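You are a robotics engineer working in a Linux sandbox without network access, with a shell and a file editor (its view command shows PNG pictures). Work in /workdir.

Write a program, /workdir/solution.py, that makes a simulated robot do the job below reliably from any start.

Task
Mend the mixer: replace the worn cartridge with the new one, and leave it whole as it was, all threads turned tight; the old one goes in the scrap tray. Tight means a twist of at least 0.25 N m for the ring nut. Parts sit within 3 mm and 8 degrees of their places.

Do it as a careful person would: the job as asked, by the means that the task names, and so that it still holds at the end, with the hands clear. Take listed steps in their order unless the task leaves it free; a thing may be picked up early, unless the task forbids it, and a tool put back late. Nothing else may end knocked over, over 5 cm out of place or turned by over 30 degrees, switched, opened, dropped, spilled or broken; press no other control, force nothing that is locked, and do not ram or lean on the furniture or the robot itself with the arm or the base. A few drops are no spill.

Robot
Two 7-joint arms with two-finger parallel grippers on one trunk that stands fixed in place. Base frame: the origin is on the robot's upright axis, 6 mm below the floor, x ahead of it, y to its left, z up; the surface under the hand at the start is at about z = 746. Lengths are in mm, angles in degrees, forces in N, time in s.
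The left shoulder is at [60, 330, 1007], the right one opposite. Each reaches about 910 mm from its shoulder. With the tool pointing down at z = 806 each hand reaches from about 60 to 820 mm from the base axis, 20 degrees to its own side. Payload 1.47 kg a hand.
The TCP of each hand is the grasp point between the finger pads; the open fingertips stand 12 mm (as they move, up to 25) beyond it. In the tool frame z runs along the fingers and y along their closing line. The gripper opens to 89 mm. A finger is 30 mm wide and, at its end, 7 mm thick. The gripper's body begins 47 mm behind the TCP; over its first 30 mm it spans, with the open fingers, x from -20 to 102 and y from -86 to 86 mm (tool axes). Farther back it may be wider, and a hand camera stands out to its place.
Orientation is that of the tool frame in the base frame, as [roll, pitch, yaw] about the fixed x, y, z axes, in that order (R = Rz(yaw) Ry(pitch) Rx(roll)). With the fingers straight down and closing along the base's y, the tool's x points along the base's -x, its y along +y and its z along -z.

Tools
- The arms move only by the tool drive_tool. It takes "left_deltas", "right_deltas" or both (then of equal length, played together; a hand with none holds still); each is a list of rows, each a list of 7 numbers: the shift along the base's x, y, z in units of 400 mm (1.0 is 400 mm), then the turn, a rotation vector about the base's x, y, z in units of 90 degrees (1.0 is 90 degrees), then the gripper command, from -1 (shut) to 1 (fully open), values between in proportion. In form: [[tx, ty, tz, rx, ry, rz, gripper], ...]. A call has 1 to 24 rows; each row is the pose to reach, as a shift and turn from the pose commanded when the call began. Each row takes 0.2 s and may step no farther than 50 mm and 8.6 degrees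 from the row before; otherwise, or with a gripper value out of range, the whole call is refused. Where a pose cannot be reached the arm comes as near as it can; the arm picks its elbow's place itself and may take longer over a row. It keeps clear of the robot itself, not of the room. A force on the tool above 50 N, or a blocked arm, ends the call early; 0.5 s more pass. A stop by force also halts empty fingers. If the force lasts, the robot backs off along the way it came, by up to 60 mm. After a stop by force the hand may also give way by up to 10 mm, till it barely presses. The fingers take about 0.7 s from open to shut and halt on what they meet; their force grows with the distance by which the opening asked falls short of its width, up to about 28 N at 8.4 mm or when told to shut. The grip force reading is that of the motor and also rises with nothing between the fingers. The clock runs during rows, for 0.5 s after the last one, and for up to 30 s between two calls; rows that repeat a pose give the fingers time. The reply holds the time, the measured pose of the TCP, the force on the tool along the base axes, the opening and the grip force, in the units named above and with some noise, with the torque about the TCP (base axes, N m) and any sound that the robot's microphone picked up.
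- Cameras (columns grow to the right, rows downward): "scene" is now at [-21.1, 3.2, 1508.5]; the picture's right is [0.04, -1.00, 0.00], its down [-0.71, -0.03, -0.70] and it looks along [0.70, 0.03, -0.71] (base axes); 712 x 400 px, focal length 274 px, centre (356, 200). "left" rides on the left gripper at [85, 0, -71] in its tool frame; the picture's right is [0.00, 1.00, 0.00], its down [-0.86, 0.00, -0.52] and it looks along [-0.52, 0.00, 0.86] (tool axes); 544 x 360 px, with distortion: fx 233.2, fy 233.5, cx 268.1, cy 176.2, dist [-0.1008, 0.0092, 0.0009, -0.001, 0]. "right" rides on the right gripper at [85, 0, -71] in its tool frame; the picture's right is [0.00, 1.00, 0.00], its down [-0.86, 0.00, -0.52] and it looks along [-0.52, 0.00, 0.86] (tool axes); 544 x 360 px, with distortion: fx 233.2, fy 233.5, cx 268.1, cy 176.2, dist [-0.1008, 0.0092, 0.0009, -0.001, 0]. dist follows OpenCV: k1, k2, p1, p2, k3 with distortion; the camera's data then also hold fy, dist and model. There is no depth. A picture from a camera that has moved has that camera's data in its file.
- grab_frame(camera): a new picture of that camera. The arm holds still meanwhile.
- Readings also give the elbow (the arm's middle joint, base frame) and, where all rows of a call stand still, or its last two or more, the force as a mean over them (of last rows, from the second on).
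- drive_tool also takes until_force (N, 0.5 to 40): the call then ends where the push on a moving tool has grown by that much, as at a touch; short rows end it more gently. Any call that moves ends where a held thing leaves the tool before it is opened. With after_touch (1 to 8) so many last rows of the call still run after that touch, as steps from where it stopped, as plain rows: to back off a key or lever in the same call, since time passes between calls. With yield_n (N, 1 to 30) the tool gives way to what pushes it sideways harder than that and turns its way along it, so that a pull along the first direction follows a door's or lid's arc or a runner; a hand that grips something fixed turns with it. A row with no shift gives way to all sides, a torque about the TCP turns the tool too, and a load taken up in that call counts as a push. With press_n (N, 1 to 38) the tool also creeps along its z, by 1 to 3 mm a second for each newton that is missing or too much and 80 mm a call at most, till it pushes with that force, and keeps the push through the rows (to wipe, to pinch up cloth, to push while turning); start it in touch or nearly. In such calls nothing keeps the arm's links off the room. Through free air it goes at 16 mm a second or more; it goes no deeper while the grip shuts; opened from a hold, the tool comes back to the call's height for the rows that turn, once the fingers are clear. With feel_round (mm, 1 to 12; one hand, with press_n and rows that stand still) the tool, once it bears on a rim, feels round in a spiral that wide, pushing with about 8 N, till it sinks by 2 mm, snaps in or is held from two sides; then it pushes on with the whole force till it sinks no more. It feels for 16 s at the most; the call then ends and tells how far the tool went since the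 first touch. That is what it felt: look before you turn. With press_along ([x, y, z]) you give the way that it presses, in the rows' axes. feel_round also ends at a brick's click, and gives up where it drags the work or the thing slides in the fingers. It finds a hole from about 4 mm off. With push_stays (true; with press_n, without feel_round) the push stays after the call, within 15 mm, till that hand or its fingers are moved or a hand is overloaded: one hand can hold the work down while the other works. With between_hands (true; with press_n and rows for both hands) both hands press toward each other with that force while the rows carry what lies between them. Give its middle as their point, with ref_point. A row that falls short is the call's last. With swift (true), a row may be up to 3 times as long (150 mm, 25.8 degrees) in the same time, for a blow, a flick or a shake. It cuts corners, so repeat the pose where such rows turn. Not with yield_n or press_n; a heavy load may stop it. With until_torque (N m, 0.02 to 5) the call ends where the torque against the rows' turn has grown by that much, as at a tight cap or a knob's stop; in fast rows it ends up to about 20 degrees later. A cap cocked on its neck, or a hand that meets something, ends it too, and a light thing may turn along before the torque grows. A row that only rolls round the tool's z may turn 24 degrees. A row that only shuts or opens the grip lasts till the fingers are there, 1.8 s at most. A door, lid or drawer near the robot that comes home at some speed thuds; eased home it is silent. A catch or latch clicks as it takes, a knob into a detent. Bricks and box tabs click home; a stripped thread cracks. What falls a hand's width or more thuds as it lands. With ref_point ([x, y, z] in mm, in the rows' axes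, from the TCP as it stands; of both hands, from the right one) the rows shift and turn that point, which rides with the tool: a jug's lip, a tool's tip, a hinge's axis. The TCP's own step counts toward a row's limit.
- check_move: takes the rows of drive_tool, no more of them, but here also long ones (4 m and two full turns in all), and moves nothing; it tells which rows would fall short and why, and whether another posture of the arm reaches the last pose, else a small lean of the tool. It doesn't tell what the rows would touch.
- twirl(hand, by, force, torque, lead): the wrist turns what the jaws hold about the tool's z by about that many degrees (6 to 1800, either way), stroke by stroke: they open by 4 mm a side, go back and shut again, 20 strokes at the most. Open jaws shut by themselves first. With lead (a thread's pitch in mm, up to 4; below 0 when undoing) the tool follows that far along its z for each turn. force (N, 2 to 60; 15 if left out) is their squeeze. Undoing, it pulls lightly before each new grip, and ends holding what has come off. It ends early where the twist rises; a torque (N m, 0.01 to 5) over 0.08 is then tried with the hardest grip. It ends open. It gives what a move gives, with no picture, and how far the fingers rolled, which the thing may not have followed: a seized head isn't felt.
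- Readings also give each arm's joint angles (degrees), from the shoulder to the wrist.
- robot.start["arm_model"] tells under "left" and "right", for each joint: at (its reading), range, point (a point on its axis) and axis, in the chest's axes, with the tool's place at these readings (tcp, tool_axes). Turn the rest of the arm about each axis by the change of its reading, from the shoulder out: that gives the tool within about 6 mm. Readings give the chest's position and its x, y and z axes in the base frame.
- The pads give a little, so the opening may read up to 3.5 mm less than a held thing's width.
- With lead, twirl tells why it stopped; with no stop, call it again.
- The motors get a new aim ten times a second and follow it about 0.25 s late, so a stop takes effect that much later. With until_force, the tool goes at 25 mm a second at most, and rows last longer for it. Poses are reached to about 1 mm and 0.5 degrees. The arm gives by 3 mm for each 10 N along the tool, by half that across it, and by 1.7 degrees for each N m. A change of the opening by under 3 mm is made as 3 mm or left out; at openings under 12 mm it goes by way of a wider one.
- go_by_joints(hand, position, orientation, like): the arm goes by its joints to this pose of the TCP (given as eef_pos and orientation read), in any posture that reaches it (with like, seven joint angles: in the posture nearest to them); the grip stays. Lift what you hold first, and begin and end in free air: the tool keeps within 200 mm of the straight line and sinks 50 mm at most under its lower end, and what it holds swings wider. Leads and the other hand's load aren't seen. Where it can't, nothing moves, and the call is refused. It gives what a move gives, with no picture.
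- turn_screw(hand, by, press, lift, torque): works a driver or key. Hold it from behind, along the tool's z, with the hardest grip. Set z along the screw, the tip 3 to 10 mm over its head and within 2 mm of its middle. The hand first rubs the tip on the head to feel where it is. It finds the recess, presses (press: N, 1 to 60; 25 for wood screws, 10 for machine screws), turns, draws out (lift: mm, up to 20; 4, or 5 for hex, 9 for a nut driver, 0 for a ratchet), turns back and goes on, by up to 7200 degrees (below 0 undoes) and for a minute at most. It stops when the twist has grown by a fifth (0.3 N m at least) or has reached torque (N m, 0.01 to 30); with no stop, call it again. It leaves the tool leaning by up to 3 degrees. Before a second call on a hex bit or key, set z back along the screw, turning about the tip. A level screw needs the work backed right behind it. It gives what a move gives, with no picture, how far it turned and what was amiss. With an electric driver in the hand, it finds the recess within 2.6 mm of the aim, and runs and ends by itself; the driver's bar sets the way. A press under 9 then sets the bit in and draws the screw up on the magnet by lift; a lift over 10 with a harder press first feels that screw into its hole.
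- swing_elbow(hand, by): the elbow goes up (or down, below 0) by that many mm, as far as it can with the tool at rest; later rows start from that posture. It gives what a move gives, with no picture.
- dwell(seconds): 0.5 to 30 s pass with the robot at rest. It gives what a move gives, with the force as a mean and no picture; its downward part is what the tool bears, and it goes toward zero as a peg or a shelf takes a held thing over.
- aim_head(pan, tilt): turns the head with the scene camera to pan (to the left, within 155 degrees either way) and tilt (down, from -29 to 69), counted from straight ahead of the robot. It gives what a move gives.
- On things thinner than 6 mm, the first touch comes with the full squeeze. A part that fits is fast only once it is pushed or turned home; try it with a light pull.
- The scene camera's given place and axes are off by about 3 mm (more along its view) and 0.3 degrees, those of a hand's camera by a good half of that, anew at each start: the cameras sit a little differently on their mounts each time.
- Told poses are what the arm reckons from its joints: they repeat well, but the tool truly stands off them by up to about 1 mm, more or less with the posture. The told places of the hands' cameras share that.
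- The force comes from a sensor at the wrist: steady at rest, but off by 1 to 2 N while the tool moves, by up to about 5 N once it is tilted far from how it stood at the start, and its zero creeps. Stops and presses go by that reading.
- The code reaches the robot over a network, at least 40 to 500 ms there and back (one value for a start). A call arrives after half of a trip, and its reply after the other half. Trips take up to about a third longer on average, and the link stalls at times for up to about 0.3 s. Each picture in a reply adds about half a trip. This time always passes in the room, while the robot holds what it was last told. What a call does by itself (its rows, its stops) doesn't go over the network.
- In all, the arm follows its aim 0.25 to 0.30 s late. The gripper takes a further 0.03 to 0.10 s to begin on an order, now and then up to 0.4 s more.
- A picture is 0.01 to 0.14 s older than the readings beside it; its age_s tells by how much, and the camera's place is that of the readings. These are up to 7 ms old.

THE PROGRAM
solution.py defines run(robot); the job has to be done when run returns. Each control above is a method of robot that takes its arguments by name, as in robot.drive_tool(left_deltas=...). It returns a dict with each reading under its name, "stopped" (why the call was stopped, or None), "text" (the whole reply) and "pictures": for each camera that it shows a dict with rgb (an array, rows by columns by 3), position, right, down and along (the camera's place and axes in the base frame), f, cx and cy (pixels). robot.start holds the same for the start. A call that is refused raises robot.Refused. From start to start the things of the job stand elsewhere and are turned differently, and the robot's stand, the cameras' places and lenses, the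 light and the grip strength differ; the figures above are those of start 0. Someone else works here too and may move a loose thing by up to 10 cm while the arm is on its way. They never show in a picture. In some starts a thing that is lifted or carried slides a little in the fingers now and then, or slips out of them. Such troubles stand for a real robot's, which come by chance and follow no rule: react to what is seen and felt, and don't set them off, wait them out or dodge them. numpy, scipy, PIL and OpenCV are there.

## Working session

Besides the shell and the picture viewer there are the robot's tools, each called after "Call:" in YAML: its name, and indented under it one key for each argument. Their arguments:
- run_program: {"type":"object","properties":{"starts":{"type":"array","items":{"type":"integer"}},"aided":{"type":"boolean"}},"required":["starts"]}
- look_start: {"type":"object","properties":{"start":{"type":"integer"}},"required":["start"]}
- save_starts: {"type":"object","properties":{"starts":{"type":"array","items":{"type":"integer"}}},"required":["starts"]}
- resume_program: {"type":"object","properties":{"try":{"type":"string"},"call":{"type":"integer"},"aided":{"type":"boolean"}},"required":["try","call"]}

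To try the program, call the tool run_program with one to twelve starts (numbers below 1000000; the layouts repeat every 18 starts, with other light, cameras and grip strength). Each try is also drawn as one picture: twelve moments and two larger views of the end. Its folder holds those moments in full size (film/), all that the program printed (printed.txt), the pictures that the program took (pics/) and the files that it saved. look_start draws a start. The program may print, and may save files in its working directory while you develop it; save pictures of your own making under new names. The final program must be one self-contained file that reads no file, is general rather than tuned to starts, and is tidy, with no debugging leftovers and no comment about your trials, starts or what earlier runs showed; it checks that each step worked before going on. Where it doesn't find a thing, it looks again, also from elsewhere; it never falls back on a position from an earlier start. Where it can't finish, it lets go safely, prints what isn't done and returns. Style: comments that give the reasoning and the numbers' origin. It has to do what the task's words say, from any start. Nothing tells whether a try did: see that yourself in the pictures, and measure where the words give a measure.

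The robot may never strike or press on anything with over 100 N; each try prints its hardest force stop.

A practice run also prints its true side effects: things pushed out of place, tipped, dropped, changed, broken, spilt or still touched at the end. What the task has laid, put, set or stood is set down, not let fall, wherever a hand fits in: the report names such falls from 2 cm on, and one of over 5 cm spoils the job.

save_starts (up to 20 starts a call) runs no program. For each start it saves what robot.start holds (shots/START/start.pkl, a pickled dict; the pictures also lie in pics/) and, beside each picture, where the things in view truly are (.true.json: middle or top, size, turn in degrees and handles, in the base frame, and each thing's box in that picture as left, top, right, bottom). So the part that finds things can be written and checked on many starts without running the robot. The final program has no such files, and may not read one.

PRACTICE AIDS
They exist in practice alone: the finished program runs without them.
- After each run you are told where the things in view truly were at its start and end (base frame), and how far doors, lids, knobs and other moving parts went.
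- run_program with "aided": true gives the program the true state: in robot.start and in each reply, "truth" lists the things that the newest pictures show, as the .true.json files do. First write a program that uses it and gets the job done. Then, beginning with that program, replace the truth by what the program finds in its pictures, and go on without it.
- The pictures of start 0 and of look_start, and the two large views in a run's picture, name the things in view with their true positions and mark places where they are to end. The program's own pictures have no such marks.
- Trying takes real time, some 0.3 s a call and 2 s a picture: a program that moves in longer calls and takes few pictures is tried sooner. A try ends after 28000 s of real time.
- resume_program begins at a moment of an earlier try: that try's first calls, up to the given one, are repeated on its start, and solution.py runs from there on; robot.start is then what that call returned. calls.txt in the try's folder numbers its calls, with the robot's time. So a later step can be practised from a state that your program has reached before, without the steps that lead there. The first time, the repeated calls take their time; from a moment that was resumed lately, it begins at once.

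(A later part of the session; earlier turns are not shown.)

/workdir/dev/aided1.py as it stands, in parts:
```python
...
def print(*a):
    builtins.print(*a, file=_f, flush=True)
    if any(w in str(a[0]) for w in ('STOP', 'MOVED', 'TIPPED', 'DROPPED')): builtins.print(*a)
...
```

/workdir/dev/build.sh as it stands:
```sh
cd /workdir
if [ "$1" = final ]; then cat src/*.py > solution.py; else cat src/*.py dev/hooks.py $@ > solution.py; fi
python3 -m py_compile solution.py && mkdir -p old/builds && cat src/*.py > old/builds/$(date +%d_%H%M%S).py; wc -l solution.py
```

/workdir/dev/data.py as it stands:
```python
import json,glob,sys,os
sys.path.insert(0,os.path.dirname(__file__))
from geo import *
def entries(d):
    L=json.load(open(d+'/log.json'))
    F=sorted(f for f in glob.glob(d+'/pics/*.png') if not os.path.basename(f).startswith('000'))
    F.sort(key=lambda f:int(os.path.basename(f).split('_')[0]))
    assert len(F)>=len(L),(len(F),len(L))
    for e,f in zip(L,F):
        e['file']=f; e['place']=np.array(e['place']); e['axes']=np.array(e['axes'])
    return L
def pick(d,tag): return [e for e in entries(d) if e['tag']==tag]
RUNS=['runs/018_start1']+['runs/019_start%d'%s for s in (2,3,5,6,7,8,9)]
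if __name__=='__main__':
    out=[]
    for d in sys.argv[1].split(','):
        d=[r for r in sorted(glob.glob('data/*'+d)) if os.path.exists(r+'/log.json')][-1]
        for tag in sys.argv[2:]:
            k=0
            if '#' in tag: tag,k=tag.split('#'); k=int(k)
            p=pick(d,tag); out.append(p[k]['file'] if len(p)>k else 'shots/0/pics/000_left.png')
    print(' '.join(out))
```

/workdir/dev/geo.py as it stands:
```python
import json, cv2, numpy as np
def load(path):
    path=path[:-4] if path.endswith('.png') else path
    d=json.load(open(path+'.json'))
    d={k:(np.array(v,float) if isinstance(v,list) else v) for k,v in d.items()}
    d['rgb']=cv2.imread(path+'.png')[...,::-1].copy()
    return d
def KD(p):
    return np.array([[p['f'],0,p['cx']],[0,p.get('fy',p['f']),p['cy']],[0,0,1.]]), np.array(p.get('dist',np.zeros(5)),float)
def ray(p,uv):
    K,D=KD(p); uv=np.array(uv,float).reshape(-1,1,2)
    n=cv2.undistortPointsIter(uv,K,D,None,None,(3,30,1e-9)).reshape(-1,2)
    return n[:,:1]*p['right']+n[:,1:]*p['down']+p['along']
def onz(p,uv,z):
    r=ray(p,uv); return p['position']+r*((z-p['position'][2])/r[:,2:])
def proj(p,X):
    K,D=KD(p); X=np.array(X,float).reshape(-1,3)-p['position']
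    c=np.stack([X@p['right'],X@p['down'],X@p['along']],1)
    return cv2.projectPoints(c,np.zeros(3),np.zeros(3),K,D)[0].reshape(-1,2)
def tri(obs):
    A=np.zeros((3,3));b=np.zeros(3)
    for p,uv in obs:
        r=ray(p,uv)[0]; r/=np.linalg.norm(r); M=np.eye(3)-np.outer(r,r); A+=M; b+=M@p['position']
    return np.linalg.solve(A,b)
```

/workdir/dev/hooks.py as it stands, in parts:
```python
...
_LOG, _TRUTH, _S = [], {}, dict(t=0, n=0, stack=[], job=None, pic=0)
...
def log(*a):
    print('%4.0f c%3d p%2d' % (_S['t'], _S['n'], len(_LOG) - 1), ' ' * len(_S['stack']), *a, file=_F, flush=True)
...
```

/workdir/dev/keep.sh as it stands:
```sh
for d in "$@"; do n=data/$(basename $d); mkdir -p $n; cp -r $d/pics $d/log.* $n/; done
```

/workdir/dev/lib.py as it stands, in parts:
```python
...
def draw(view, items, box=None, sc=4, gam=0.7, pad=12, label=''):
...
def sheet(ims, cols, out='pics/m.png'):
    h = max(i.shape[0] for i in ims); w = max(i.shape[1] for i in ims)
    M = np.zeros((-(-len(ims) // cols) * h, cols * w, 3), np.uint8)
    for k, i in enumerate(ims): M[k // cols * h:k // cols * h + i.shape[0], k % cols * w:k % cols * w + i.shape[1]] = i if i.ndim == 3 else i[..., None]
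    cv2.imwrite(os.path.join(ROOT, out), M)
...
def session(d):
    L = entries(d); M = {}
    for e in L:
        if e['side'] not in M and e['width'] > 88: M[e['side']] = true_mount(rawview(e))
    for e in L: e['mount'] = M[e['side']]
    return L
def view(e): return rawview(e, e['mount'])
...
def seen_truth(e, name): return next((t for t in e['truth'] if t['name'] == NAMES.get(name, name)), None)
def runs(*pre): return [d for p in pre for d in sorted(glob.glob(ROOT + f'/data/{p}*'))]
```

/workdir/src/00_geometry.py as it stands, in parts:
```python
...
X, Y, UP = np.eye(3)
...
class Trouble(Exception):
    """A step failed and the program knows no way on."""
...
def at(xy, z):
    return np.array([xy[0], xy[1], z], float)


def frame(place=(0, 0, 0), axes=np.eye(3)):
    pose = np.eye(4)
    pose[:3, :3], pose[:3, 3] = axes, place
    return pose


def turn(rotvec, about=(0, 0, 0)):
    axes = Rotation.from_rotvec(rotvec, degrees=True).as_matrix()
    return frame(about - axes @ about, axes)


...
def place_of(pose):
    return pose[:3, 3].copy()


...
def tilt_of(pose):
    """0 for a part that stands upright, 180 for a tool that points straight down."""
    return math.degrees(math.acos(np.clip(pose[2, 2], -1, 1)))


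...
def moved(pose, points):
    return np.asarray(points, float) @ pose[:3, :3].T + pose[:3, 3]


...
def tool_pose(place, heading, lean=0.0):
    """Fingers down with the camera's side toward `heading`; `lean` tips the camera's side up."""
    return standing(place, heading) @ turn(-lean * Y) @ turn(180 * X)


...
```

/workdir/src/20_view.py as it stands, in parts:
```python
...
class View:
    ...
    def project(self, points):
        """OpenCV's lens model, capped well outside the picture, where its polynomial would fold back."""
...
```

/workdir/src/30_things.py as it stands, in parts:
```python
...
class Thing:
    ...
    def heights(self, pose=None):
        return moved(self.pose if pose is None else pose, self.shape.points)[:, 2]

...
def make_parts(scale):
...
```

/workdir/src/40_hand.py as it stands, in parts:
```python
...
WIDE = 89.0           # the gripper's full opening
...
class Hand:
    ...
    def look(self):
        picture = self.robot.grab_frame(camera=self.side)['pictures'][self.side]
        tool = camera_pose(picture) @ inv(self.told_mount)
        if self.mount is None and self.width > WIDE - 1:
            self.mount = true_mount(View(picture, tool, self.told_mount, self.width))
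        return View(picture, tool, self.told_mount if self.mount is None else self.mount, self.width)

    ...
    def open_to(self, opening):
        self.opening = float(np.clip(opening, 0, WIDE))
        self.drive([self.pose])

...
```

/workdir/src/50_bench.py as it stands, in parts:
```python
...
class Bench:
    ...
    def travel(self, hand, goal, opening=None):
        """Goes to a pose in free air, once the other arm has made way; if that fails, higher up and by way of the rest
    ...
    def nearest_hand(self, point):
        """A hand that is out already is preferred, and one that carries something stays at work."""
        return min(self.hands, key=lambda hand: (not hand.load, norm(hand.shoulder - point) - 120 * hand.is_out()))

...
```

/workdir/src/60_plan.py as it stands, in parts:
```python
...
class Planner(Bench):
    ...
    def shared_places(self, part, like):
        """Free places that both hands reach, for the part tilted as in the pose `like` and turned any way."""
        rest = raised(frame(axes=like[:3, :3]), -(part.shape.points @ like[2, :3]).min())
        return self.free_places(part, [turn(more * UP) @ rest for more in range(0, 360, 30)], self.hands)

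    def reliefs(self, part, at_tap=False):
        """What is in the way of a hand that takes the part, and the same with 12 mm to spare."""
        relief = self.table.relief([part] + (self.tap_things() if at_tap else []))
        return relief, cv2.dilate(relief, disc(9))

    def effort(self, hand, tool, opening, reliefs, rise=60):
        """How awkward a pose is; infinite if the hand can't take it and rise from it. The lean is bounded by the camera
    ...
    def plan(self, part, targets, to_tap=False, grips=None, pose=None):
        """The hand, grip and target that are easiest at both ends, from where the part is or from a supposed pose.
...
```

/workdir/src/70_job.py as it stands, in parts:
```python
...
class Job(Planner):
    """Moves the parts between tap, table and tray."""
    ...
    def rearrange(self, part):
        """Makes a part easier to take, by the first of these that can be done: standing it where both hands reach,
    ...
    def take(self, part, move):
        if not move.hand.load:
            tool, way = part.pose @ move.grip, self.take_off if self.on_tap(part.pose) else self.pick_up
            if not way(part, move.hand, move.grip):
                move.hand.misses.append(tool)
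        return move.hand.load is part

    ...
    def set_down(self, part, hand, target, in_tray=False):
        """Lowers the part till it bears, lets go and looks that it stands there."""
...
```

Call:
run_program:
  starts: [210,211,212,213,214,215,216,217,218,219,220,221]
  aided: true

```text
start 210: the program ran to its end; ended at 796 s after 349 calls; force stops 0; side effects: none; picture: runs/040_start210/film.png
truly, at the start (base frame, mm): new cartridge middle [745.0, -64.0, 779.0], turned 55.0 degrees; dome cover middle [678.0, 74.0, 844.0], turned -90.0 degrees; tap lever middle [648.0, 74.0, 877.0], turned -90.0 degrees; scrap top [666.0, -233.0, 747.0], turned -169.0 degrees
truly, at the end (base frame, mm): dome cover middle [678.0, 74.0, 844.0], turned -91.0 degrees; tap lever middle [648.0, 74.0, 877.0], turned -91.0 degrees; worn cartridge middle [667.0, -231.0, 783.0], turned -130.0 degrees; scrap top [666.0, -233.0, 747.0], turned -169.0 degrees

start 211: the program ran to its end; ended at 773 s after 332 calls; force stops 0; side effects: none; picture: runs/040_start211/film.png
truly, at the start (base frame, mm): new cartridge middle [793.0, 91.0, 777.0], turned 104.0 degrees; dome cover middle [706.0, 196.0, 841.0], turned -86.0 degrees; tap lever middle [676.0, 194.0, 875.0], turned -86.0 degrees; scrap top [624.0, 29.0, 745.0], turned 108.0 degrees; scrap tray middle [624.0, 29.0, 754.0], turned 108.0 degrees
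truly, at the end (base frame, mm): dome cover middle [706.0, 196.0, 841.0], turned -86.0 degrees; tap lever middle [676.0, 194.0, 875.0], turned -86.0 degrees; worn cartridge middle [624.0, 31.0, 781.0], turned -103.0 degrees; scrap top [624.0, 29.0, 745.0], turned 108.0 degrees

start 212: the program ran to its end; ended at 868 s after 377 calls; force stops 0; side effects: none; picture: runs/040_start212/film.png
truly, at the start (base frame, mm): new cartridge middle [652.0, -27.0, 766.0], turned 163.0 degrees; dome cover middle [719.0, 103.0, 826.0], turned -83.0 degrees; tap lever middle [691.0, 100.0, 857.0], turned -83.0 degrees; scrap top [889.0, -163.0, 735.0], turned -110.0 degrees
truly, at the end (base frame, mm): dome cover middle [719.0, 103.0, 826.0], turned -83.0 degrees; tap lever middle [691.0, 100.0, 857.0], turned -84.0 degrees; worn cartridge middle [888.0, -161.0, 769.0], turned -153.0 degrees; scrap top [889.0, -163.0, 735.0], turned -110.0 degrees

start 213: the program ran to its end; ended at 761 s after 290 calls; force stops 0; side effects: none; picture: runs/040_start213/film.png
truly, at the start (base frame, mm): new cartridge middle [540.0, 200.0, 777.0], turned -164.0 degrees; dome cover middle [686.0, 278.0, 840.0], turned -84.0 degrees; tap lever middle [657.0, 275.0, 873.0], turned -84.0 degrees; scrap top [602.0, -56.0, 745.0], turned -59.0 degrees; scrap tray middle [602.0, -56.0, 755.0], turned -59.0 degrees
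truly, at the end (base frame, mm): dome cover middle [686.0, 278.0, 840.0], turned -83.0 degrees; tap lever middle [657.0, 276.0, 873.0], turned -86.0 degrees; worn cartridge middle [600.0, -55.0, 781.0], turned -114.0 degrees; scrap top [602.0, -56.0, 745.0], turned -59.0 degrees

start 214: the program ran to its end; ended at 721 s after 281 calls; force stops 0; side effects: none; picture: runs/040_start214/film.png
truly, at the start (base frame, mm): new cartridge middle [719.0, 37.0, 768.0], turned -21.0 degrees; dome cover middle [699.0, 164.0, 829.0], turned -93.0 degrees; tap lever middle [671.0, 166.0, 860.0], turned -93.0 degrees; scrap top [571.0, -50.0, 738.0], turned 136.0 degrees; scrap tray middle [571.0, -50.0, 747.0], turned 136.0 degrees
truly, at the end (base frame, mm): dome cover middle [699.0, 164.0, 829.0], turned -93.0 degrees; tap lever middle [671.0, 166.0, 860.0], turned -94.0 degrees; worn cartridge middle [570.0, -47.0, 772.0], turned -118.0 degrees; scrap top [571.0, -50.0, 738.0], turned 136.0 degrees

start 215: the program ran to its end; ended at 701 s after 306 calls; force stops 0; side effects: none; picture: runs/040_start215/film.png
truly, at the start (base frame, mm): new cartridge middle [648.0, -88.0, 786.0], turned 77.0 degrees; dome cover middle [686.0, 119.0, 852.0], turned -88.0 degrees; tap lever middle [655.0, 118.0, 886.0], turned -88.0 degrees; scrap top [788.0, -75.0, 752.0], turned -97.0 degrees
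truly, at the end (base frame, mm): dome cover middle [686.0, 119.0, 852.0], turned -88.0 degrees; tap lever middle [655.0, 118.0, 886.0], turned -88.0 degrees; worn cartridge middle [789.0, -74.0, 790.0], turned 171.0 degrees; scrap top [788.0, -75.0, 752.0], turned -97.0 degrees

start 216: the program ran to its end; ended at 725 s after 288 calls; force stops 0; side effects: none; picture: runs/040_start216/film.png
truly, at the start (base frame, mm): new cartridge middle [689.0, -25.0, 781.0], turned 138.0 degrees; dome cover middle [703.0, 111.0, 842.0], turned -91.0 degrees; tap lever middle [673.0, 112.0, 874.0], turned -91.0 degrees; scrap top [674.0, -177.0, 749.0], turned -114.0 degrees
truly, at the end (base frame, mm): dome cover middle [703.0, 111.0, 842.0], turned -92.0 degrees; tap lever middle [673.0, 112.0, 874.0], turned -91.0 degrees; worn cartridge middle [673.0, -175.0, 784.0], turned -114.0 degrees; scrap top [674.0, -177.0, 749.0], turned -114.0 degrees

start 217: the program ran to its end; ended at 833 s after 351 calls; force stops 0; side effects: none; picture: runs/040_start217/film.png
truly, at the start (base frame, mm): new cartridge middle [722.0, -26.0, 779.0], turned 88.0 degrees; dome cover middle [680.0, 137.0, 844.0], turned -88.0 degrees; tap lever middle [649.0, 136.0, 878.0], turned -88.0 degrees; scrap top [611.0, -83.0, 746.0], turned -5.0 degrees; scrap tray middle [611.0, -83.0, 756.0], turned -5.0 degrees
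truly, at the end (base frame, mm): dome cover middle [680.0, 137.0, 844.0], turned -87.0 degrees; tap lever middle [649.0, 137.0, 878.0], turned -90.0 degrees; worn cartridge middle [610.0, -82.0, 783.0], turned -108.0 degrees; scrap top [611.0, -83.0, 746.0], turned -5.0 degrees

start 218: the program ran to its end; ended at 688 s after 290 calls; force stops 0; side effects: none; picture: runs/040_start218/film.png
truly, at the start (base frame, mm): new cartridge middle [693.0, 118.0, 770.0], turned -87.0 degrees; dome cover middle [690.0, 209.0, 830.0], turned -92.0 degrees; tap lever middle [661.0, 210.0, 862.0], turned -92.0 degrees; scrap top [568.0, 49.0, 740.0], turned -85.0 degrees; scrap tray middle [568.0, 49.0, 749.0], turned -85.0 degrees
truly, at the end (base frame, mm): dome cover middle [690.0, 209.0, 830.0], turned -93.0 degrees; tap lever middle [661.0, 210.0, 862.0], turned -92.0 degrees; worn cartridge middle [568.0, 48.0, 774.0], turned -116.0 degrees; scrap top [568.0, 49.0, 740.0], turned -85.0 degrees

start 219: the program ran to its end; ended at 745 s after 344 calls; force stops 0; side effects: none; picture: runs/040_start219/film.png
truly, at the start (base frame, mm): new cartridge middle [642.0, -207.0, 768.0], turned -112.0 degrees; dome cover middle [710.0, 128.0, 831.0], turned -88.0 degrees; tap lever middle [680.0, 127.0, 864.0], turned -88.0 degrees; scrap top [806.0, -190.0, 736.0], turned -76.0 degrees
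truly, at the end (base frame, mm): dome cover middle [710.0, 128.0, 831.0], turned -88.0 degrees; tap lever middle [680.0, 127.0, 864.0], turned -88.0 degrees; worn cartridge middle [807.0, -188.0, 772.0], turned -78.0 degrees; scrap top [806.0, -190.0, 736.0], turned -76.0 degrees

start 220: the program ran to its end; ended at 1104 s after 434 calls; force stops 0; side effects: none; picture: runs/040_start220/film.png
truly, at the start (base frame, mm): new cartridge middle [657.0, -19.0, 770.0], turned -110.0 degrees; dome cover middle [717.0, 88.0, 832.0], turned -92.0 degrees; tap lever middle [688.0, 90.0, 864.0], turned -92.0 degrees; scrap top [584.0, -162.0, 739.0], turned 55.0 degrees; scrap tray middle [584.0, -162.0, 748.0], turned 55.0 degrees
truly, at the end (base frame, mm): dome cover middle [717.0, 88.0, 832.0], turned -93.0 degrees; tap lever middle [688.0, 90.0, 864.0], turned -92.0 degrees; worn cartridge middle [583.0, -160.0, 774.0], turned -109.0 degrees; scrap top [584.0, -162.0, 739.0], turned 55.0 degrees

start 221: the program ran to its end; ended at 720 s after 293 calls; force stops 0; side effects: none; picture: runs/040_start221/film.png
truly, at the start (base frame, mm): new cartridge middle [551.0, -18.0, 771.0], turned 152.0 degrees; dome cover middle [676.0, 149.0, 834.0], turned -89.0 degrees; tap lever middle [646.0, 149.0, 867.0], turned -89.0 degrees; scrap top [689.0, -28.0, 739.0], turned 24.0 degrees; scrap tray middle [689.0, -28.0, 748.0], turned 24.0 degrees
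truly, at the end (base frame, mm): dome cover middle [676.0, 149.0, 834.0], turned -89.0 degrees; tap lever middle [646.0, 148.0, 867.0], turned -89.0 degrees; worn cartridge middle [690.0, -25.0, 775.0], turned -96.0 degrees; scrap top [689.0, -28.0, 739.0], turned 24.0 degrees
```

```bash
cd /workdir; N=18 python3 dev/brief.py 040; grep -H "settle blocked" runs/040*/log.txt | head
```

```text
== 040_start210  796 c349 p47  END cpu 72
c300 p42 rise 1.50 score 73 next 55
== 040_start211  773 c332 p49  END cpu 72
c235 p34 slide_on stop ring False 
== 040_start212  868 c377 p54  END cpu 131
c180 p28 find new m0.82 [696 -87 750] h-103 t90 ERR [ 0 0 2] yaw -91 tt 90 
c207 p31 hand_over new 
== 040_start213  760 c290 p43  END cpu 117
c125 p18 check scrap tray False ERR [ 0 -1 12]
c135 p22 find scrap tray m0.76 [602 -56 739] h-59 t0 ERR [0 0 11] yaw 90 tt 0 
== 040_start214  720 c281 p39  END cpu 93

== 040_start215  701 c306 p43  END cpu 107

== 040_start216  725 c288 p39  END cpu 79
c212 p30 rise -1.50 score 38 next 12
== 040_start217  833 c351 p53  END cpu 128
c 91 p17 find stop ring m0.92 [527 41 742] h-178 t0 ERR [ 0 -1 0] yaw -12 tt 0 
c274 p43 find lever m0.63 [655 422 767] h35 t174 ERR [0 -1 0] yaw -180 tt 177 
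c299 p46 hand_over lever 
== 040_start218  688 c290 p41  END cpu 93
c 88 p16 find stop ring m0.93 [513 210 736] h178 t0 ERR [0 0 1 ] yaw 30 tt 0 
== 040_start219  745 c344 p54  END cpu 103
c240 p36 find stop ring m0.80 [605 176 731] h-178 t0 ERR [ 0 0 -1] yaw 79 tt 180 
c244 p37 check stop ring False ERR [ 0 0 -1]
c254 p41 find stop ring m0.81 [605 175 731] h-178 t0 ERR [ 0 -1 -1] yaw 79 tt 180 
== 040_start220 1104 c434 p80  END cpu 198
c 49 p12 find lever m0.65 [604 -20 759 ] h108 t174 ERR [ 0 -1 1] yaw -180 tt 177 
c136 p21 check new False ERR [-27 63 2]
c147 p25 find new m0.71 [685 -81 736] h147 t0 ERR [0 1 0] yaw 1 tt 0 
c230 p38 check dome False ERR [0 0 1]
c240 p42 find dome m0.62 [670 246 736 ] h177 t0 ERR [0 0 0] yaw -1 tt 0 
c243 p43 check dome False ERR [0 0 0]
c253 p47 find dome m0.62 [670 246 736] h177 t0 ERR [0 0 0] yaw -1 tt 0 
c256 p48 check dome True m0.41 [670 246 736] h177 t0 ERR [0 0 0] yaw -1 tt 0 
c307 p54 hand_over lever 
c314 p56 check lever False ERR [-1 -4 6]
c324 p60 find lever m0.65 [578 -3 759] h122 t174 ERR [ 1 -1 1] yaw 179 tt 177 
c339 p63 regard lever m0.57 d[-2 0 -1] rot[ 0 8 -18 ] ERR [ 5 -1 7] yaw 109 tt 94 
c341 p63 hand_over lever 
c348 p65 check lever False ERR [-5 -5 5]
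c358 p69 find lever m0.63 [582 -2 759] h125 t174 ERR [ 0 0 1 ] yaw 179 tt 177 
c381 p72 hand_over lever 
c390 p74 check lever True m0.67 [579 0 737 ] h50 t0 ERR [41 7 1] yaw -98 tt 0 
== 040_start221  720 c293 p39  END cpu 78
```

```bash
cd /workdir; python3 - <<'EOF'
import json
for r in ('219',):
    L=json.load(open(f'runs/040_start{r}/log.json'))
    print(r,[(k,e['tag']) for k,e in enumerate(L) if 'stop ring' in e['tag']])
EOF
sed -n 1,60p dev/lib.py
```

```text
219 [(13, 'set_down stop ring'), (14, 'set_down stop ring'), (31, 'pick_up stop ring'), (32, 'pick_up stop ring'), (33, 'bring stop ring/find stop ring'), (34, 'bring stop ring/find stop ring'), (35, 'confirm stop ring'), (36, 'confirm stop ring'), (37, 'pick_up stop ring'), (38, 'pick_up stop ring/find stop ring'), (39, 'pick_up stop ring/find stop ring'), (40, 'pick_up stop ring/find stop ring/confirm stop ring'), (41, 'pick_up stop ring/find stop ring/confirm stop ring'), (42, 'pick_up stop ring'), (43, 'pick_up stop ring'), (44, 'slide_on stop ring'), (45, 'fasten stop ring/seated stop ring')]
import sys, os, glob, json, pickle
sys.path.insert(0, os.path.dirname(__file__))
from data import entries, pick
from geo import load
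ROOT = os.path.dirname(os.path.dirname(os.path.abspath(__file__)))
for f in sorted(glob.glob(ROOT + '/src/*.py')):
    exec(compile(open(f).read(), f, 'exec'))
np.set_printoptions(suppress=True, precision=2, linewidth=200)
_A = np.array([[0, -0.8561, -0.5168], [1, 0, 0], [0, -0.5168, 0.8561]])
TOLD = {'left': frame([84.79, -0.03, -71.78], _A), 'right': frame([84.9, 1.28, -68.76], _A)}
def rawview(e, mount=None):
    p = load(e['file']); t = TOLD[e['side']]
    return View(p, camera_pose(p) @ inv(t), t if mount is None else mount, e['width'])
def truth(L):
    k = {}
    for e in L:
        for t in e['truth']: k[t['name']] = t
    return k
def draw(view, items, box=None, sc=4, gam=0.7, pad=12, label=''):
    P = [view.project(s.outline(p, view)[0]) for s, p in items]
    if box is None and not len(np.vstack(P)): box, sc = (0, 0, 544, 360), sc * 100 / 544
    if box is None:
        A = np.vstack(P); c = (A.min(0) + A.max(0)) / 2; h = (A.max(0) - A.min(0)).max() / 2 + pad
        box = (c[0] - h, c[1] - h, c[0] + h, c[1] + h); sc = sc * 100 / (2 * h)
    M = np.array([[sc, 0, -sc * box[0]], [0, sc, -sc * box[1]]], float)
    im = cv2.warpAffine((255 * (view.rgb[..., ::-1] / 255.) ** gam).astype(np.uint8), M, (round(sc * (box[2] - box[0])), round(sc * (box[3] - box[1]))), flags=cv2.INTER_CUBIC)
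    for Q, col in zip(P, ((0, 255, 0), (255, 0, 255), (255, 255, 0), (0, 0, 255)) * 3):
        for q in Q: cv2.circle(im, tuple(int(round(v)) for v in (q - box[:2]) * sc), 1, col, -1)
    cv2.putText(im, label, (3, 12), 0, 0.45, (0, 255, 255), 1)
    return im
def sheet(ims, cols, out='pics/m.png'):
    h = max(i.shape[0] for i in ims); w = max(i.shape[1] for i in ims)
    M = np.zeros((-(-len(ims) // cols) * h, cols * w, 3), np.uint8)
    for k, i in enumerate(ims): M[k // cols * h:k // cols * h + i.shape[0], k % cols * w:k % cols * w + i.shape[1]] = i if i.ndim == 3 else i[..., None]
    cv2.imwrite(os.path.join(ROOT, out), M)
SURV = sorted(glob.glob(ROOT + '/data/02[23]_*'))
def session(d):
    L = entries(d); M = {}
    for e in L:
        if e['side'] not in M and e['width'] > 88: M[e['side']] = true_mount(rawview(e))
    for e in L: e['mount'] = M[e['side']]
    return L
def view(e): return rawview(e, e['mount'])
def tune(mk, p, obs, names, span=1.5, step=0.1, only=None):
    """obs: (view, pose) ; coordinate scan on the model's numbers"""
    for k in only or names:
        ds = np.arange(-span, span + 1e-6, step); sc = []
        for d in ds:
            q = dict(p); q[k] += d; S = mk(q); t = 0; n = 0
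            for v, P in obs:
                pts, nn = S.outline(P, v)
                if len(pts): t += np.sqrt(v.steepness(v.project(pts)[:, None], nn)).sum(); n += len(pts)
            sc.append(t / n)
        sc = np.convolve(np.pad(sc, 1, 'edge'), [.25, .5, .25], 'valid')
        p[k] = round(p[k] + ds[np.argmax(sc)], 2)
    return p
NAMES = {'lever': 'tap lever', 'dome': 'dome cover', 'stop ring': 'hot stop ring'}
def things(L):
    s = L[-1]['scale']; T = {p.name: p for p in make_parts(s)}
    T['tap'] = Thing('tap', TAP, SLATE, (48, 4), (), s); T['scrap tray'] = Tray()
```

```bash
cd /workdir/dev && cat > t30.py <<'EOF'
from lib import *
ims=[]
for a in sys.argv[1:]:
    d,ks=a.split(':'); L=session(runs(d)[0])
    for k in map(int,ks.split(',')):
        e=L[k]; v=view(e); t=seen_truth(e,'stop ring'); c=np.array(t['centre'])
        q=v.project(c); h=21*233/norm(c-v.eye)
        ims+=[draw(v,[],box=np.array((q[0]-h,q[1]-h,q[0]+h,q[1]+h)),sc=500/(2*h),gam=0.55,label=f'{d[-3:]} {k} {t.get("tilt")}')]
sheet(ims,2)
EOF
python3 t30.py 040_start219:13,44,32,43
```

```text
(no output)
```

View /workdir/pics/m.png

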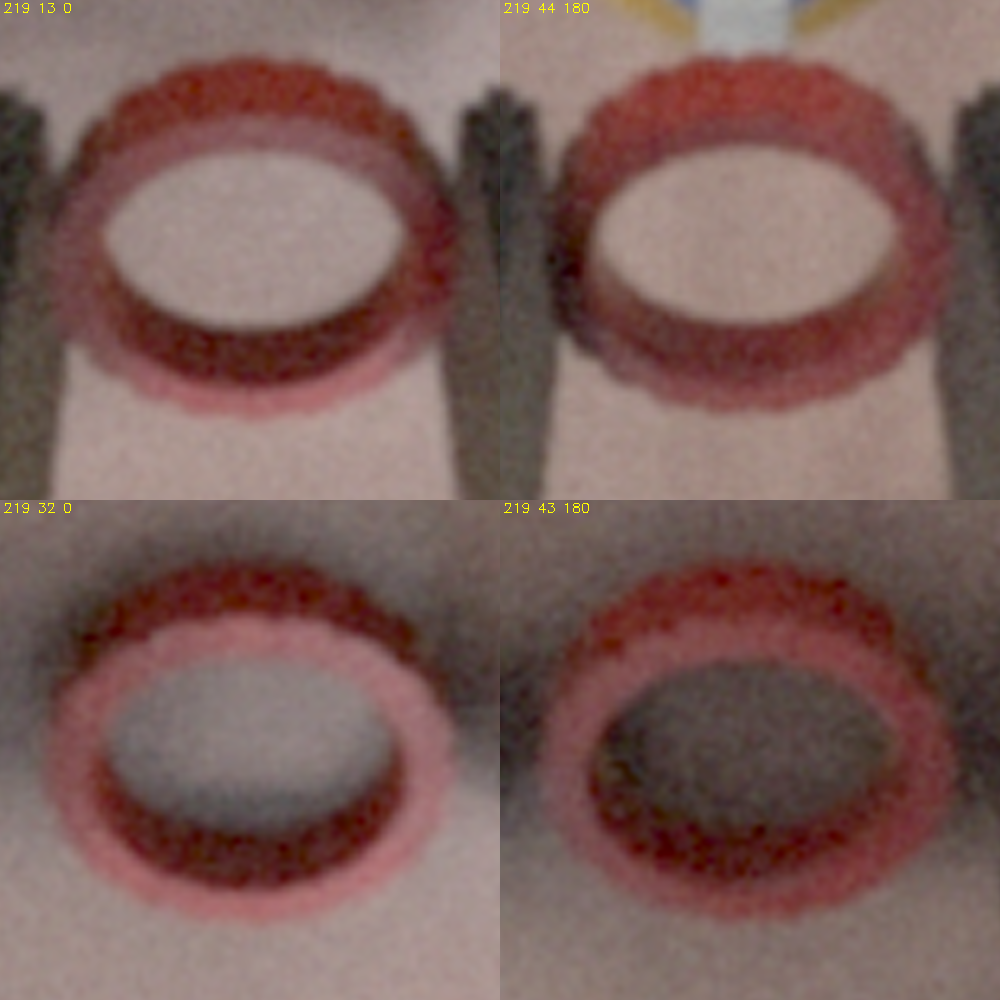

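```bash
cd /workdir/dev && sed -i 's/sheet(ims,2)/sheet(ims,3)/' t30.py && python3 t30.py 039_start207:14,27,28,29,26,25
```

```text
(no output)
```

View /workdir/pics/m.png

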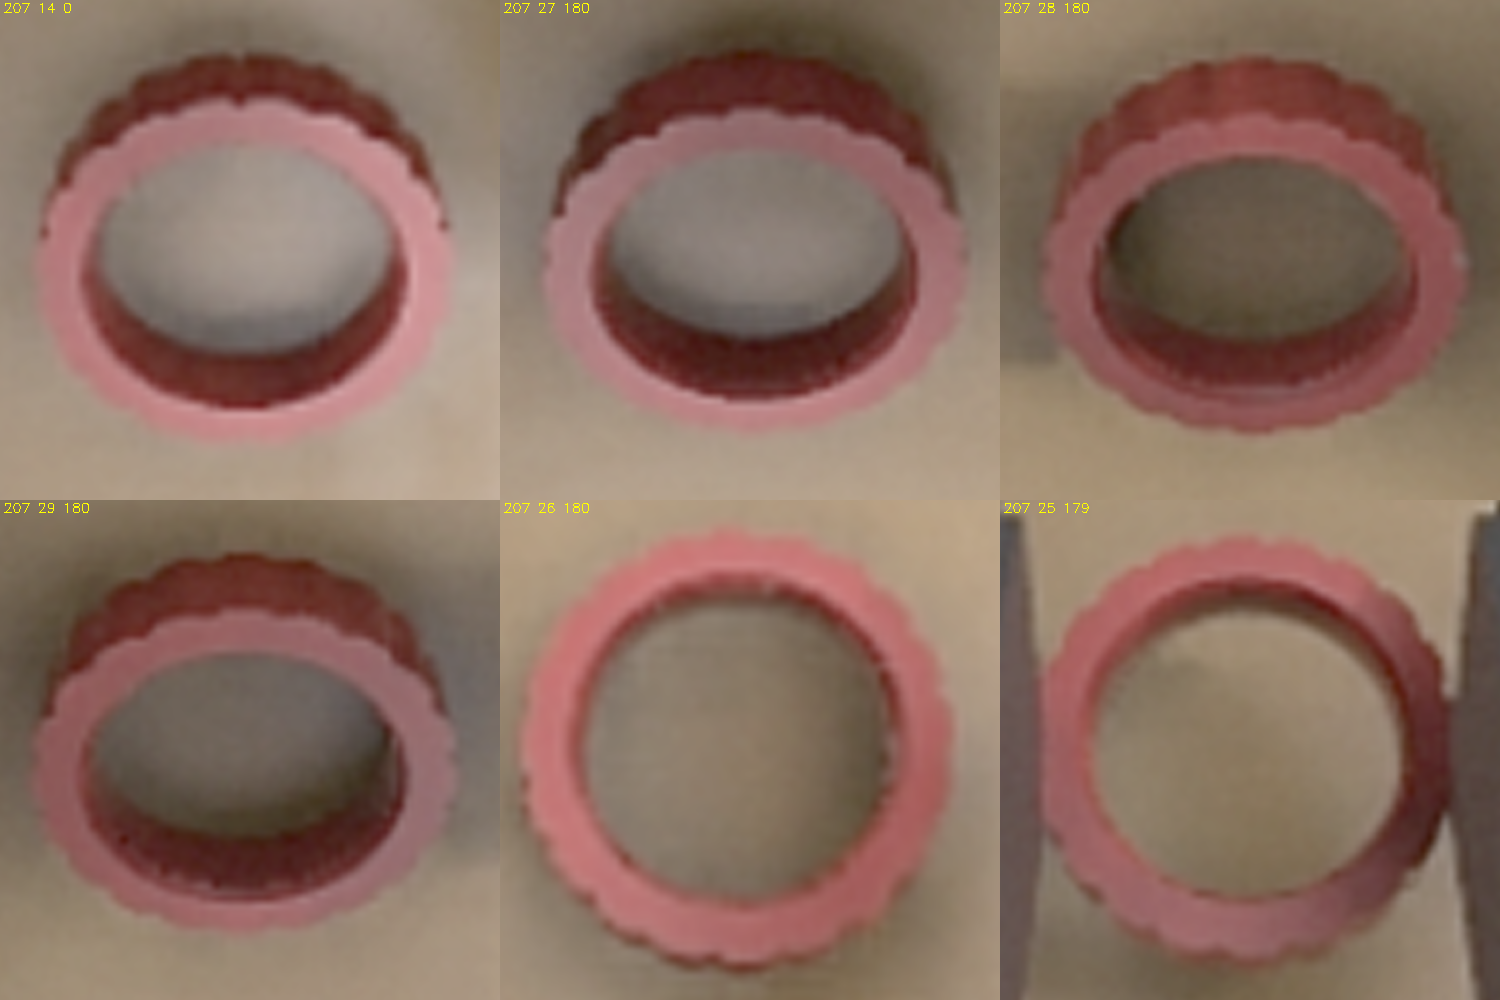

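```bash
cd /workdir/dev && sed -i 's/sheet(ims,3)/sheet(ims,5)/; s/sc=500/sc=330/' t30.py && python3 t30.py 034_start207:13,14 034_start199:28,14 034_start200:14 034_start203:28 034_start204:14 034_start206:14 034_start208:14 034_start209:14 040_start210:14 040_start211:14 040_start213:14 040_start215:14 039_start207:29
```

```text
(no output)
```

View /workdir/pics/m.png

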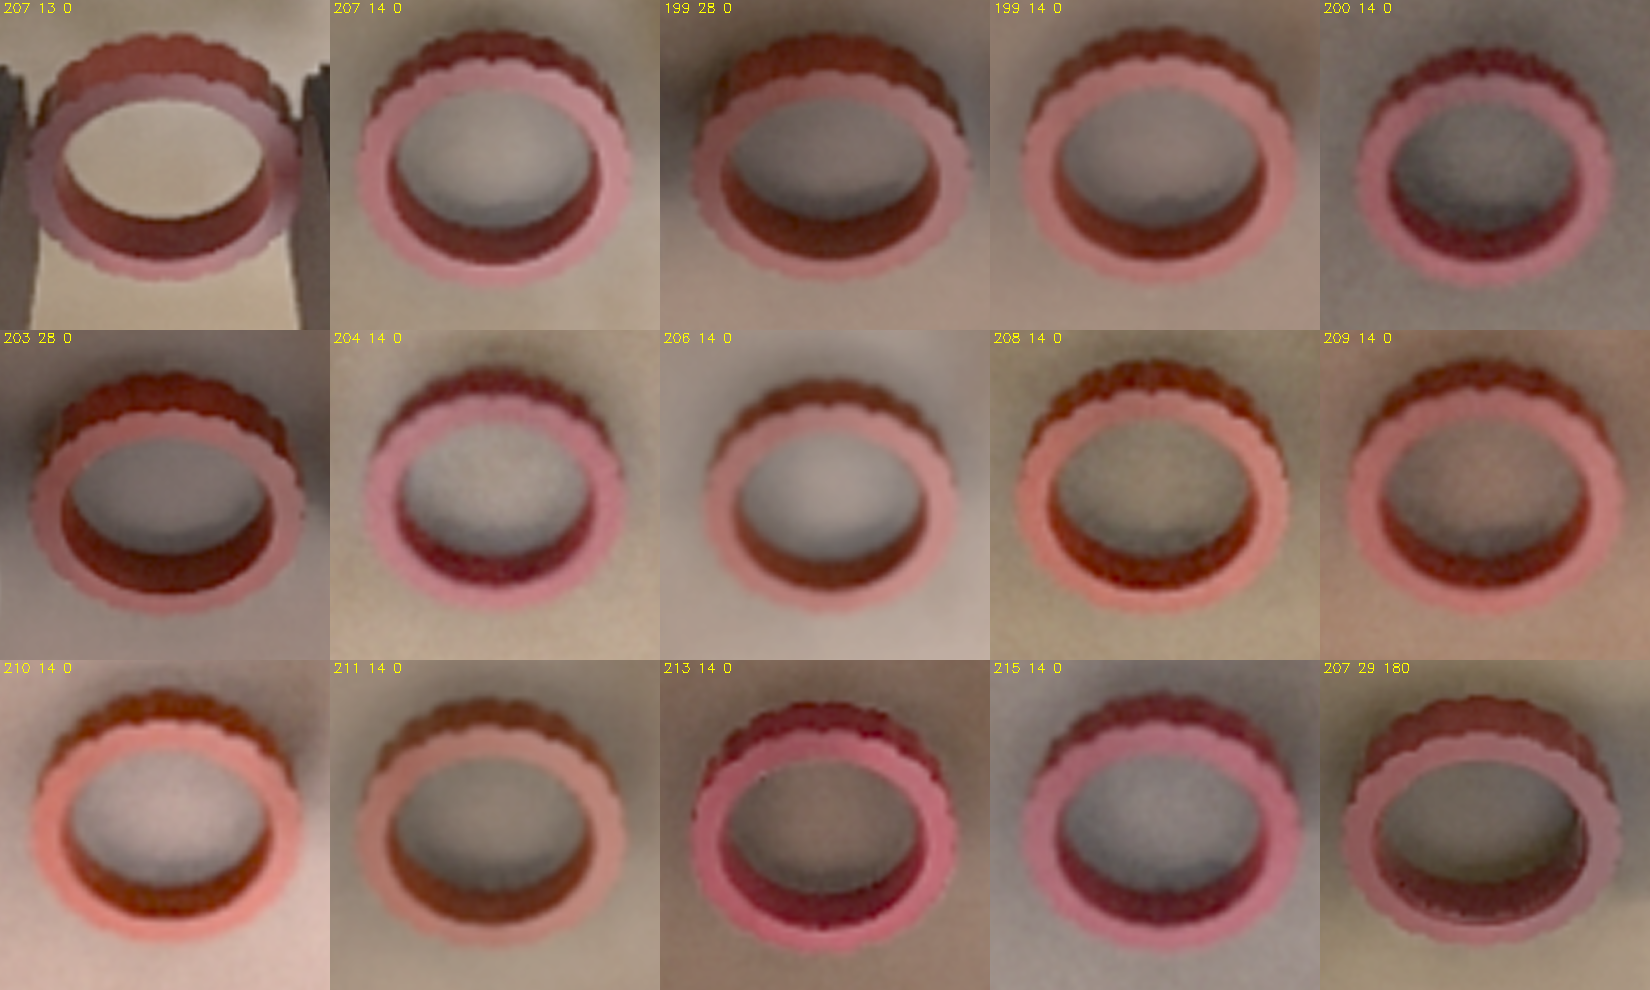

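```bash
cd /workdir && cat > dev/flip.py <<'EOF'

_bring2 = Job.bring
def _peer(self, part):
    _S['stack'].append('peer stop ring')
    hand = self.nearest_hand(place_of(part.pose))
    top = at(place_of(part.pose), part.heights().max())
    for side in (180, 135, 90, 45, 0, -45, -90, -135):
        tool = tool_pose((0, 0, 0), side, -28)
        tool = frame(top + moved(turn(side * UP), (28, 0, 38)) - place_of(tool @ hand.mount)) @ tool
        if self.effort(hand, tool, WIDE, self.reliefs(part)) < math.inf:
            hand.open_to(WIDE); self.travel(hand, tool, WIDE); hand.look()
    _S['stack'].pop()
def _b2(self, part, goal):
    _bring2(self, part, goal)
    if part.name == 'stop ring':
        _peer(self, part)
        lying = [(c, p) for c, p in self.shared_places(part, part.lying)]
        move = self.plan(part, lying)
        self.take(part, move); self.set_down(part, move.hand, move.target)
        if move.target[:3, 2] @ part.pose[:3, 2] > 0: part.pose = part.pose @ part.upturned
        for _ in range(4):
            if tilt_of(part.pose) > 20: self.rearrange(part)
        _peer(self, part)
        self.todo = []
        raise Trouble(str(_TRUTH['hot stop ring']['tilt']))
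Job.bring = _b2
EOF
sh dev/build.sh dev/flip.py; python3 - <<'EOF'
import sys; sys.path.insert(0,'/workdir/dev')
from lib import *
r=make_parts(1.0)[2]; print(len(r.passing_grips), {(c,round(tilt_of(g))) for c,g in r.passing_grips})
EOF
```

```text
1667 solution.py
0 set()
```

Call:
run_program:
  starts: [200,204,206,211]
  aided: true

```text
start 200: the program crashed; ended at 373 s after 172 calls; force stops 0; side effects: none; picture: runs/041_start200/film.png
truly, at the start (base frame, mm): new cartridge middle [693.0, 118.0, 770.0], turned -87.0 degrees; dome cover middle [690.0, 209.0, 830.0], turned -92.0 degrees; tap lever middle [661.0, 210.0, 862.0], turned -92.0 degrees; scrap top [568.0, 49.0, 740.0], turned -85.0 degrees; scrap tray middle [568.0, 49.0, 749.0], turned -85.0 degrees
truly, at the end (base frame, mm): 
Traceback (most recent call last):
  File "solution.py", line 1636, in run
    _run(_Spy(robot))
    ~~~~^^^^^^^^^^^^^
  File "solution.py", line 1512, in run
    job.mend()
    ~~~~~~~~^^
  File "solution.py", line 1208, in mend
    self.bring(part, goal)
    ~~~~~~~~~~^^^^^^^^^^^^
  File "solution.py", line 1666, in _b2
    raise Trouble(str(_TRUTH['hot stop ring']['tilt']))
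                      ~~~~~~^^^^^^^^^^^^^^^^^
KeyError: 'hot stop ring'

start 204: the program crashed; ended at 238 s after 104 calls; force stops 0; side effects: none; picture: runs/041_start204/film.png
truly, at the start (base frame, mm): new cartridge middle [765.0, 81.0, 765.0], turned 43.0 degrees; dome cover middle [690.0, 224.0, 828.0], turned -91.0 degrees; tap lever middle [661.0, 225.0, 860.0], turned -91.0 degrees; scrap top [531.0, 154.0, 734.0], turned 50.0 degrees; scrap tray middle [531.0, 154.0, 743.0], turned 50.0 degrees
truly, at the end (base frame, mm): new cartridge middle [765.0, 81.0, 765.0], turned 43.0 degrees; hot stop ring middle [582.0, 3.0, 734.0], turned -91.0 degrees; dome cover middle [526.0, 321.0, 748.0], turned -91.0 degrees; tap lever middle [648.0, 375.0, 744.0], turned -90.0 degrees; scrap top [531.0, 154.0, 734.0], turned 50.0 degrees; scrap tray middle [531.0, 154.0, 743.0], turned 50.0 degrees; leaflet middle [909.0, 222.0, 871.0], turned -91.0 degrees
Traceback (most recent call last):
  File "solution.py", line 1636, in run
    _run(_Spy(robot))
    ~~~~^^^^^^^^^^^^^
  File "solution.py", line 1512, in run
    job.mend()
    ~~~~~~~~^^
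  File "solution.py", line 1208, in mend
    self.bring(part, goal)
    ~~~~~~~~~~^^^^^^^^^^^^
  File "solution.py", line 1660, in _b2
    self.take(part, move); self.set_down(part, move.hand, move.target)
    ~~~~~~~~~^^^^^^^^^^^^
  File "solution.py", line 1270, in take
    if not move.hand.load:
           ^^^^^^^^^
AttributeError: 'NoneType' object has no attribute 'hand'

start 206: the program crashed; ended at 462 s after 204 calls; force stops 0; side effects: none; picture: runs/041_start206/film.png
truly, at the start (base frame, mm): new cartridge middle [714.0, -126.0, 770.0], turned 112.0 degrees; dome cover middle [669.0, 180.0, 831.0], turned -87.0 degrees; tap lever middle [641.0, 178.0, 862.0], turned -87.0 degrees; scrap top [685.0, 32.0, 740.0], turned -103.0 degrees; scrap tray middle [685.0, 32.0, 750.0], turned -103.0 degrees
truly, at the end (base frame, mm): 
Traceback (most recent call last):
  File "solution.py", line 1636, in run
    _run(_Spy(robot))
    ~~~~^^^^^^^^^^^^^
  File "solution.py", line 1512, in run
    job.mend()
    ~~~~~~~~^^
  File "solution.py", line 1208, in mend
    self.bring(part, goal)
    ~~~~~~~~~~^^^^^^^^^^^^
  File "solution.py", line 1666, in _b2
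    raise Trouble(str(_TRUTH['hot stop ring']['tilt']))
                      ~~~~~~^^^^^^^^^^^^^^^^^
KeyError: 'hot stop ring'

start 211: the program crashed; ended at 319 s after 146 calls; force stops 0; side effects: none; picture: runs/041_start211/film.png
truly, at the start (base frame, mm): new cartridge middle [793.0, 91.0, 777.0], turned 104.0 degrees; dome cover middle [706.0, 196.0, 841.0], turned -86.0 degrees; tap lever middle [676.0, 194.0, 875.0], turned -86.0 degrees; scrap top [624.0, 29.0, 745.0], turned 108.0 degrees; scrap tray middle [624.0, 29.0, 754.0], turned 108.0 degrees
truly, at the end (base frame, mm): new cartridge middle [793.0, 91.0, 777.0], turned 104.0 degrees; hot stop ring middle [348.0, 143.0, 745.0], turned -99.0 degrees; ring nut middle [706.0, 196.0, 837.0], turned -86.0 degrees; dome cover middle [537.0, 272.0, 759.0], turned -87.0 degrees; tap lever middle [650.0, 349.0, 755.0], turned -85.0 degrees; worn cartridge middle [705.0, 196.0, 839.0], turned -86.0 degrees; scrap tray middle [624.0, 29.0, 754.0], turned 108.0 degrees
Traceback (most recent call last):
  File "solution.py", line 1636, in run
    _run(_Spy(robot))
    ~~~~^^^^^^^^^^^^^
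  File "solution.py", line 1512, in run
    job.mend()
    ~~~~~~~~^^
  File "solution.py", line 1208, in mend
    self.bring(part, goal)
    ~~~~~~~~~~^^^^^^^^^^^^
  File "solution.py", line 1663, in _b2
    if tilt_of(part.pose) > 20: self.rearrange(part)
                                ~~~~~~~~~~~~~~^^^^^^
  File "solution.py", line 1540, in g
    r = f(self, *a, **k)
  File "solution.py", line 1260, in rearrange
    self.set_down(part, move.hand, move.target)
    ~~~~~~~~~~~~~^^^^^^^^^^^^^^^^^^^^^^^^^^^^^^
  File "solution.py", line 1540, in g
    r = f(self, *a, **k)
  File "solution.py", line 1333, in set_down
    self.travel(hand, raised(target @ part.grip, rise))
    ~~~~~~~~~~~^^^^^^^^^^^^^^^^^^^^^^^^^^^^^^^^^^^^^^^^
  File "solution.py", line 893, in travel
    free = hand.drive(self.route(hand, goal, margin))
  File "solution.py", line 795, in drive
    self.note(self.robot.drive_tool(**{f'{self.side}_deltas': rows}, **options))
    ~~~~~~~~~^^^^^^^^^^^^^^^^^^^^^^^^^^^^^^^^^^^^^^^^^^^^^^^^^^^^^^^^^^^^^^^^^^^
  File "solution.py", line 1555, in _n
    _note(self, reply)
    ~~~~~^^^^^^^^^^^^^
  File "solution.py", line 722, in note
    raise Lost
<run_path>.Lost
```

```bash
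cd /workdir && N=6 python3 dev/brief.py 041; python3 - <<'EOF'
import json
for r in ('200','204','206','211'):
    L=json.load(open(f'runs/041_start{r}/log.json'))
    print(r,[(k,[t['tilt'] for t in e['truth'] if 'stop' in t['name']]) for k,e in enumerate(L) if 'peer' in e['tag']])
EOF
```

```text
== 041_start200  373 c172 p35  END cpu 80
c172 p35 Traceback (most recent call last):
KeyError: 'hot stop ring'
== 041_start204  238 c104 p18  END cpu 67
c104 p18 Traceback (most recent call last):
AttributeError: 'NoneType' object has no attribute 'hand'
== 041_start206  461 c204 p41  END cpu 79
c204 p41 Traceback (most recent call last):
KeyError: 'hot stop ring'
== 041_start211  319 c146 p27  END cpu 58
c146 p27 Traceback (most recent call last):
200 [(15, [0]), (16, [0]), (17, [0]), (30, []), (31, []), (32, []), (33, []), (34, []), (35, [])]
204 [(15, [0]), (16, [0]), (17, [0]), (18, [0])]
206 [(15, [0]), (16, [0]), (17, [0]), (38, []), (39, []), (40, []), (41, [])]
211 [(15, [0]), (16, [0]), (17, [0])]
```

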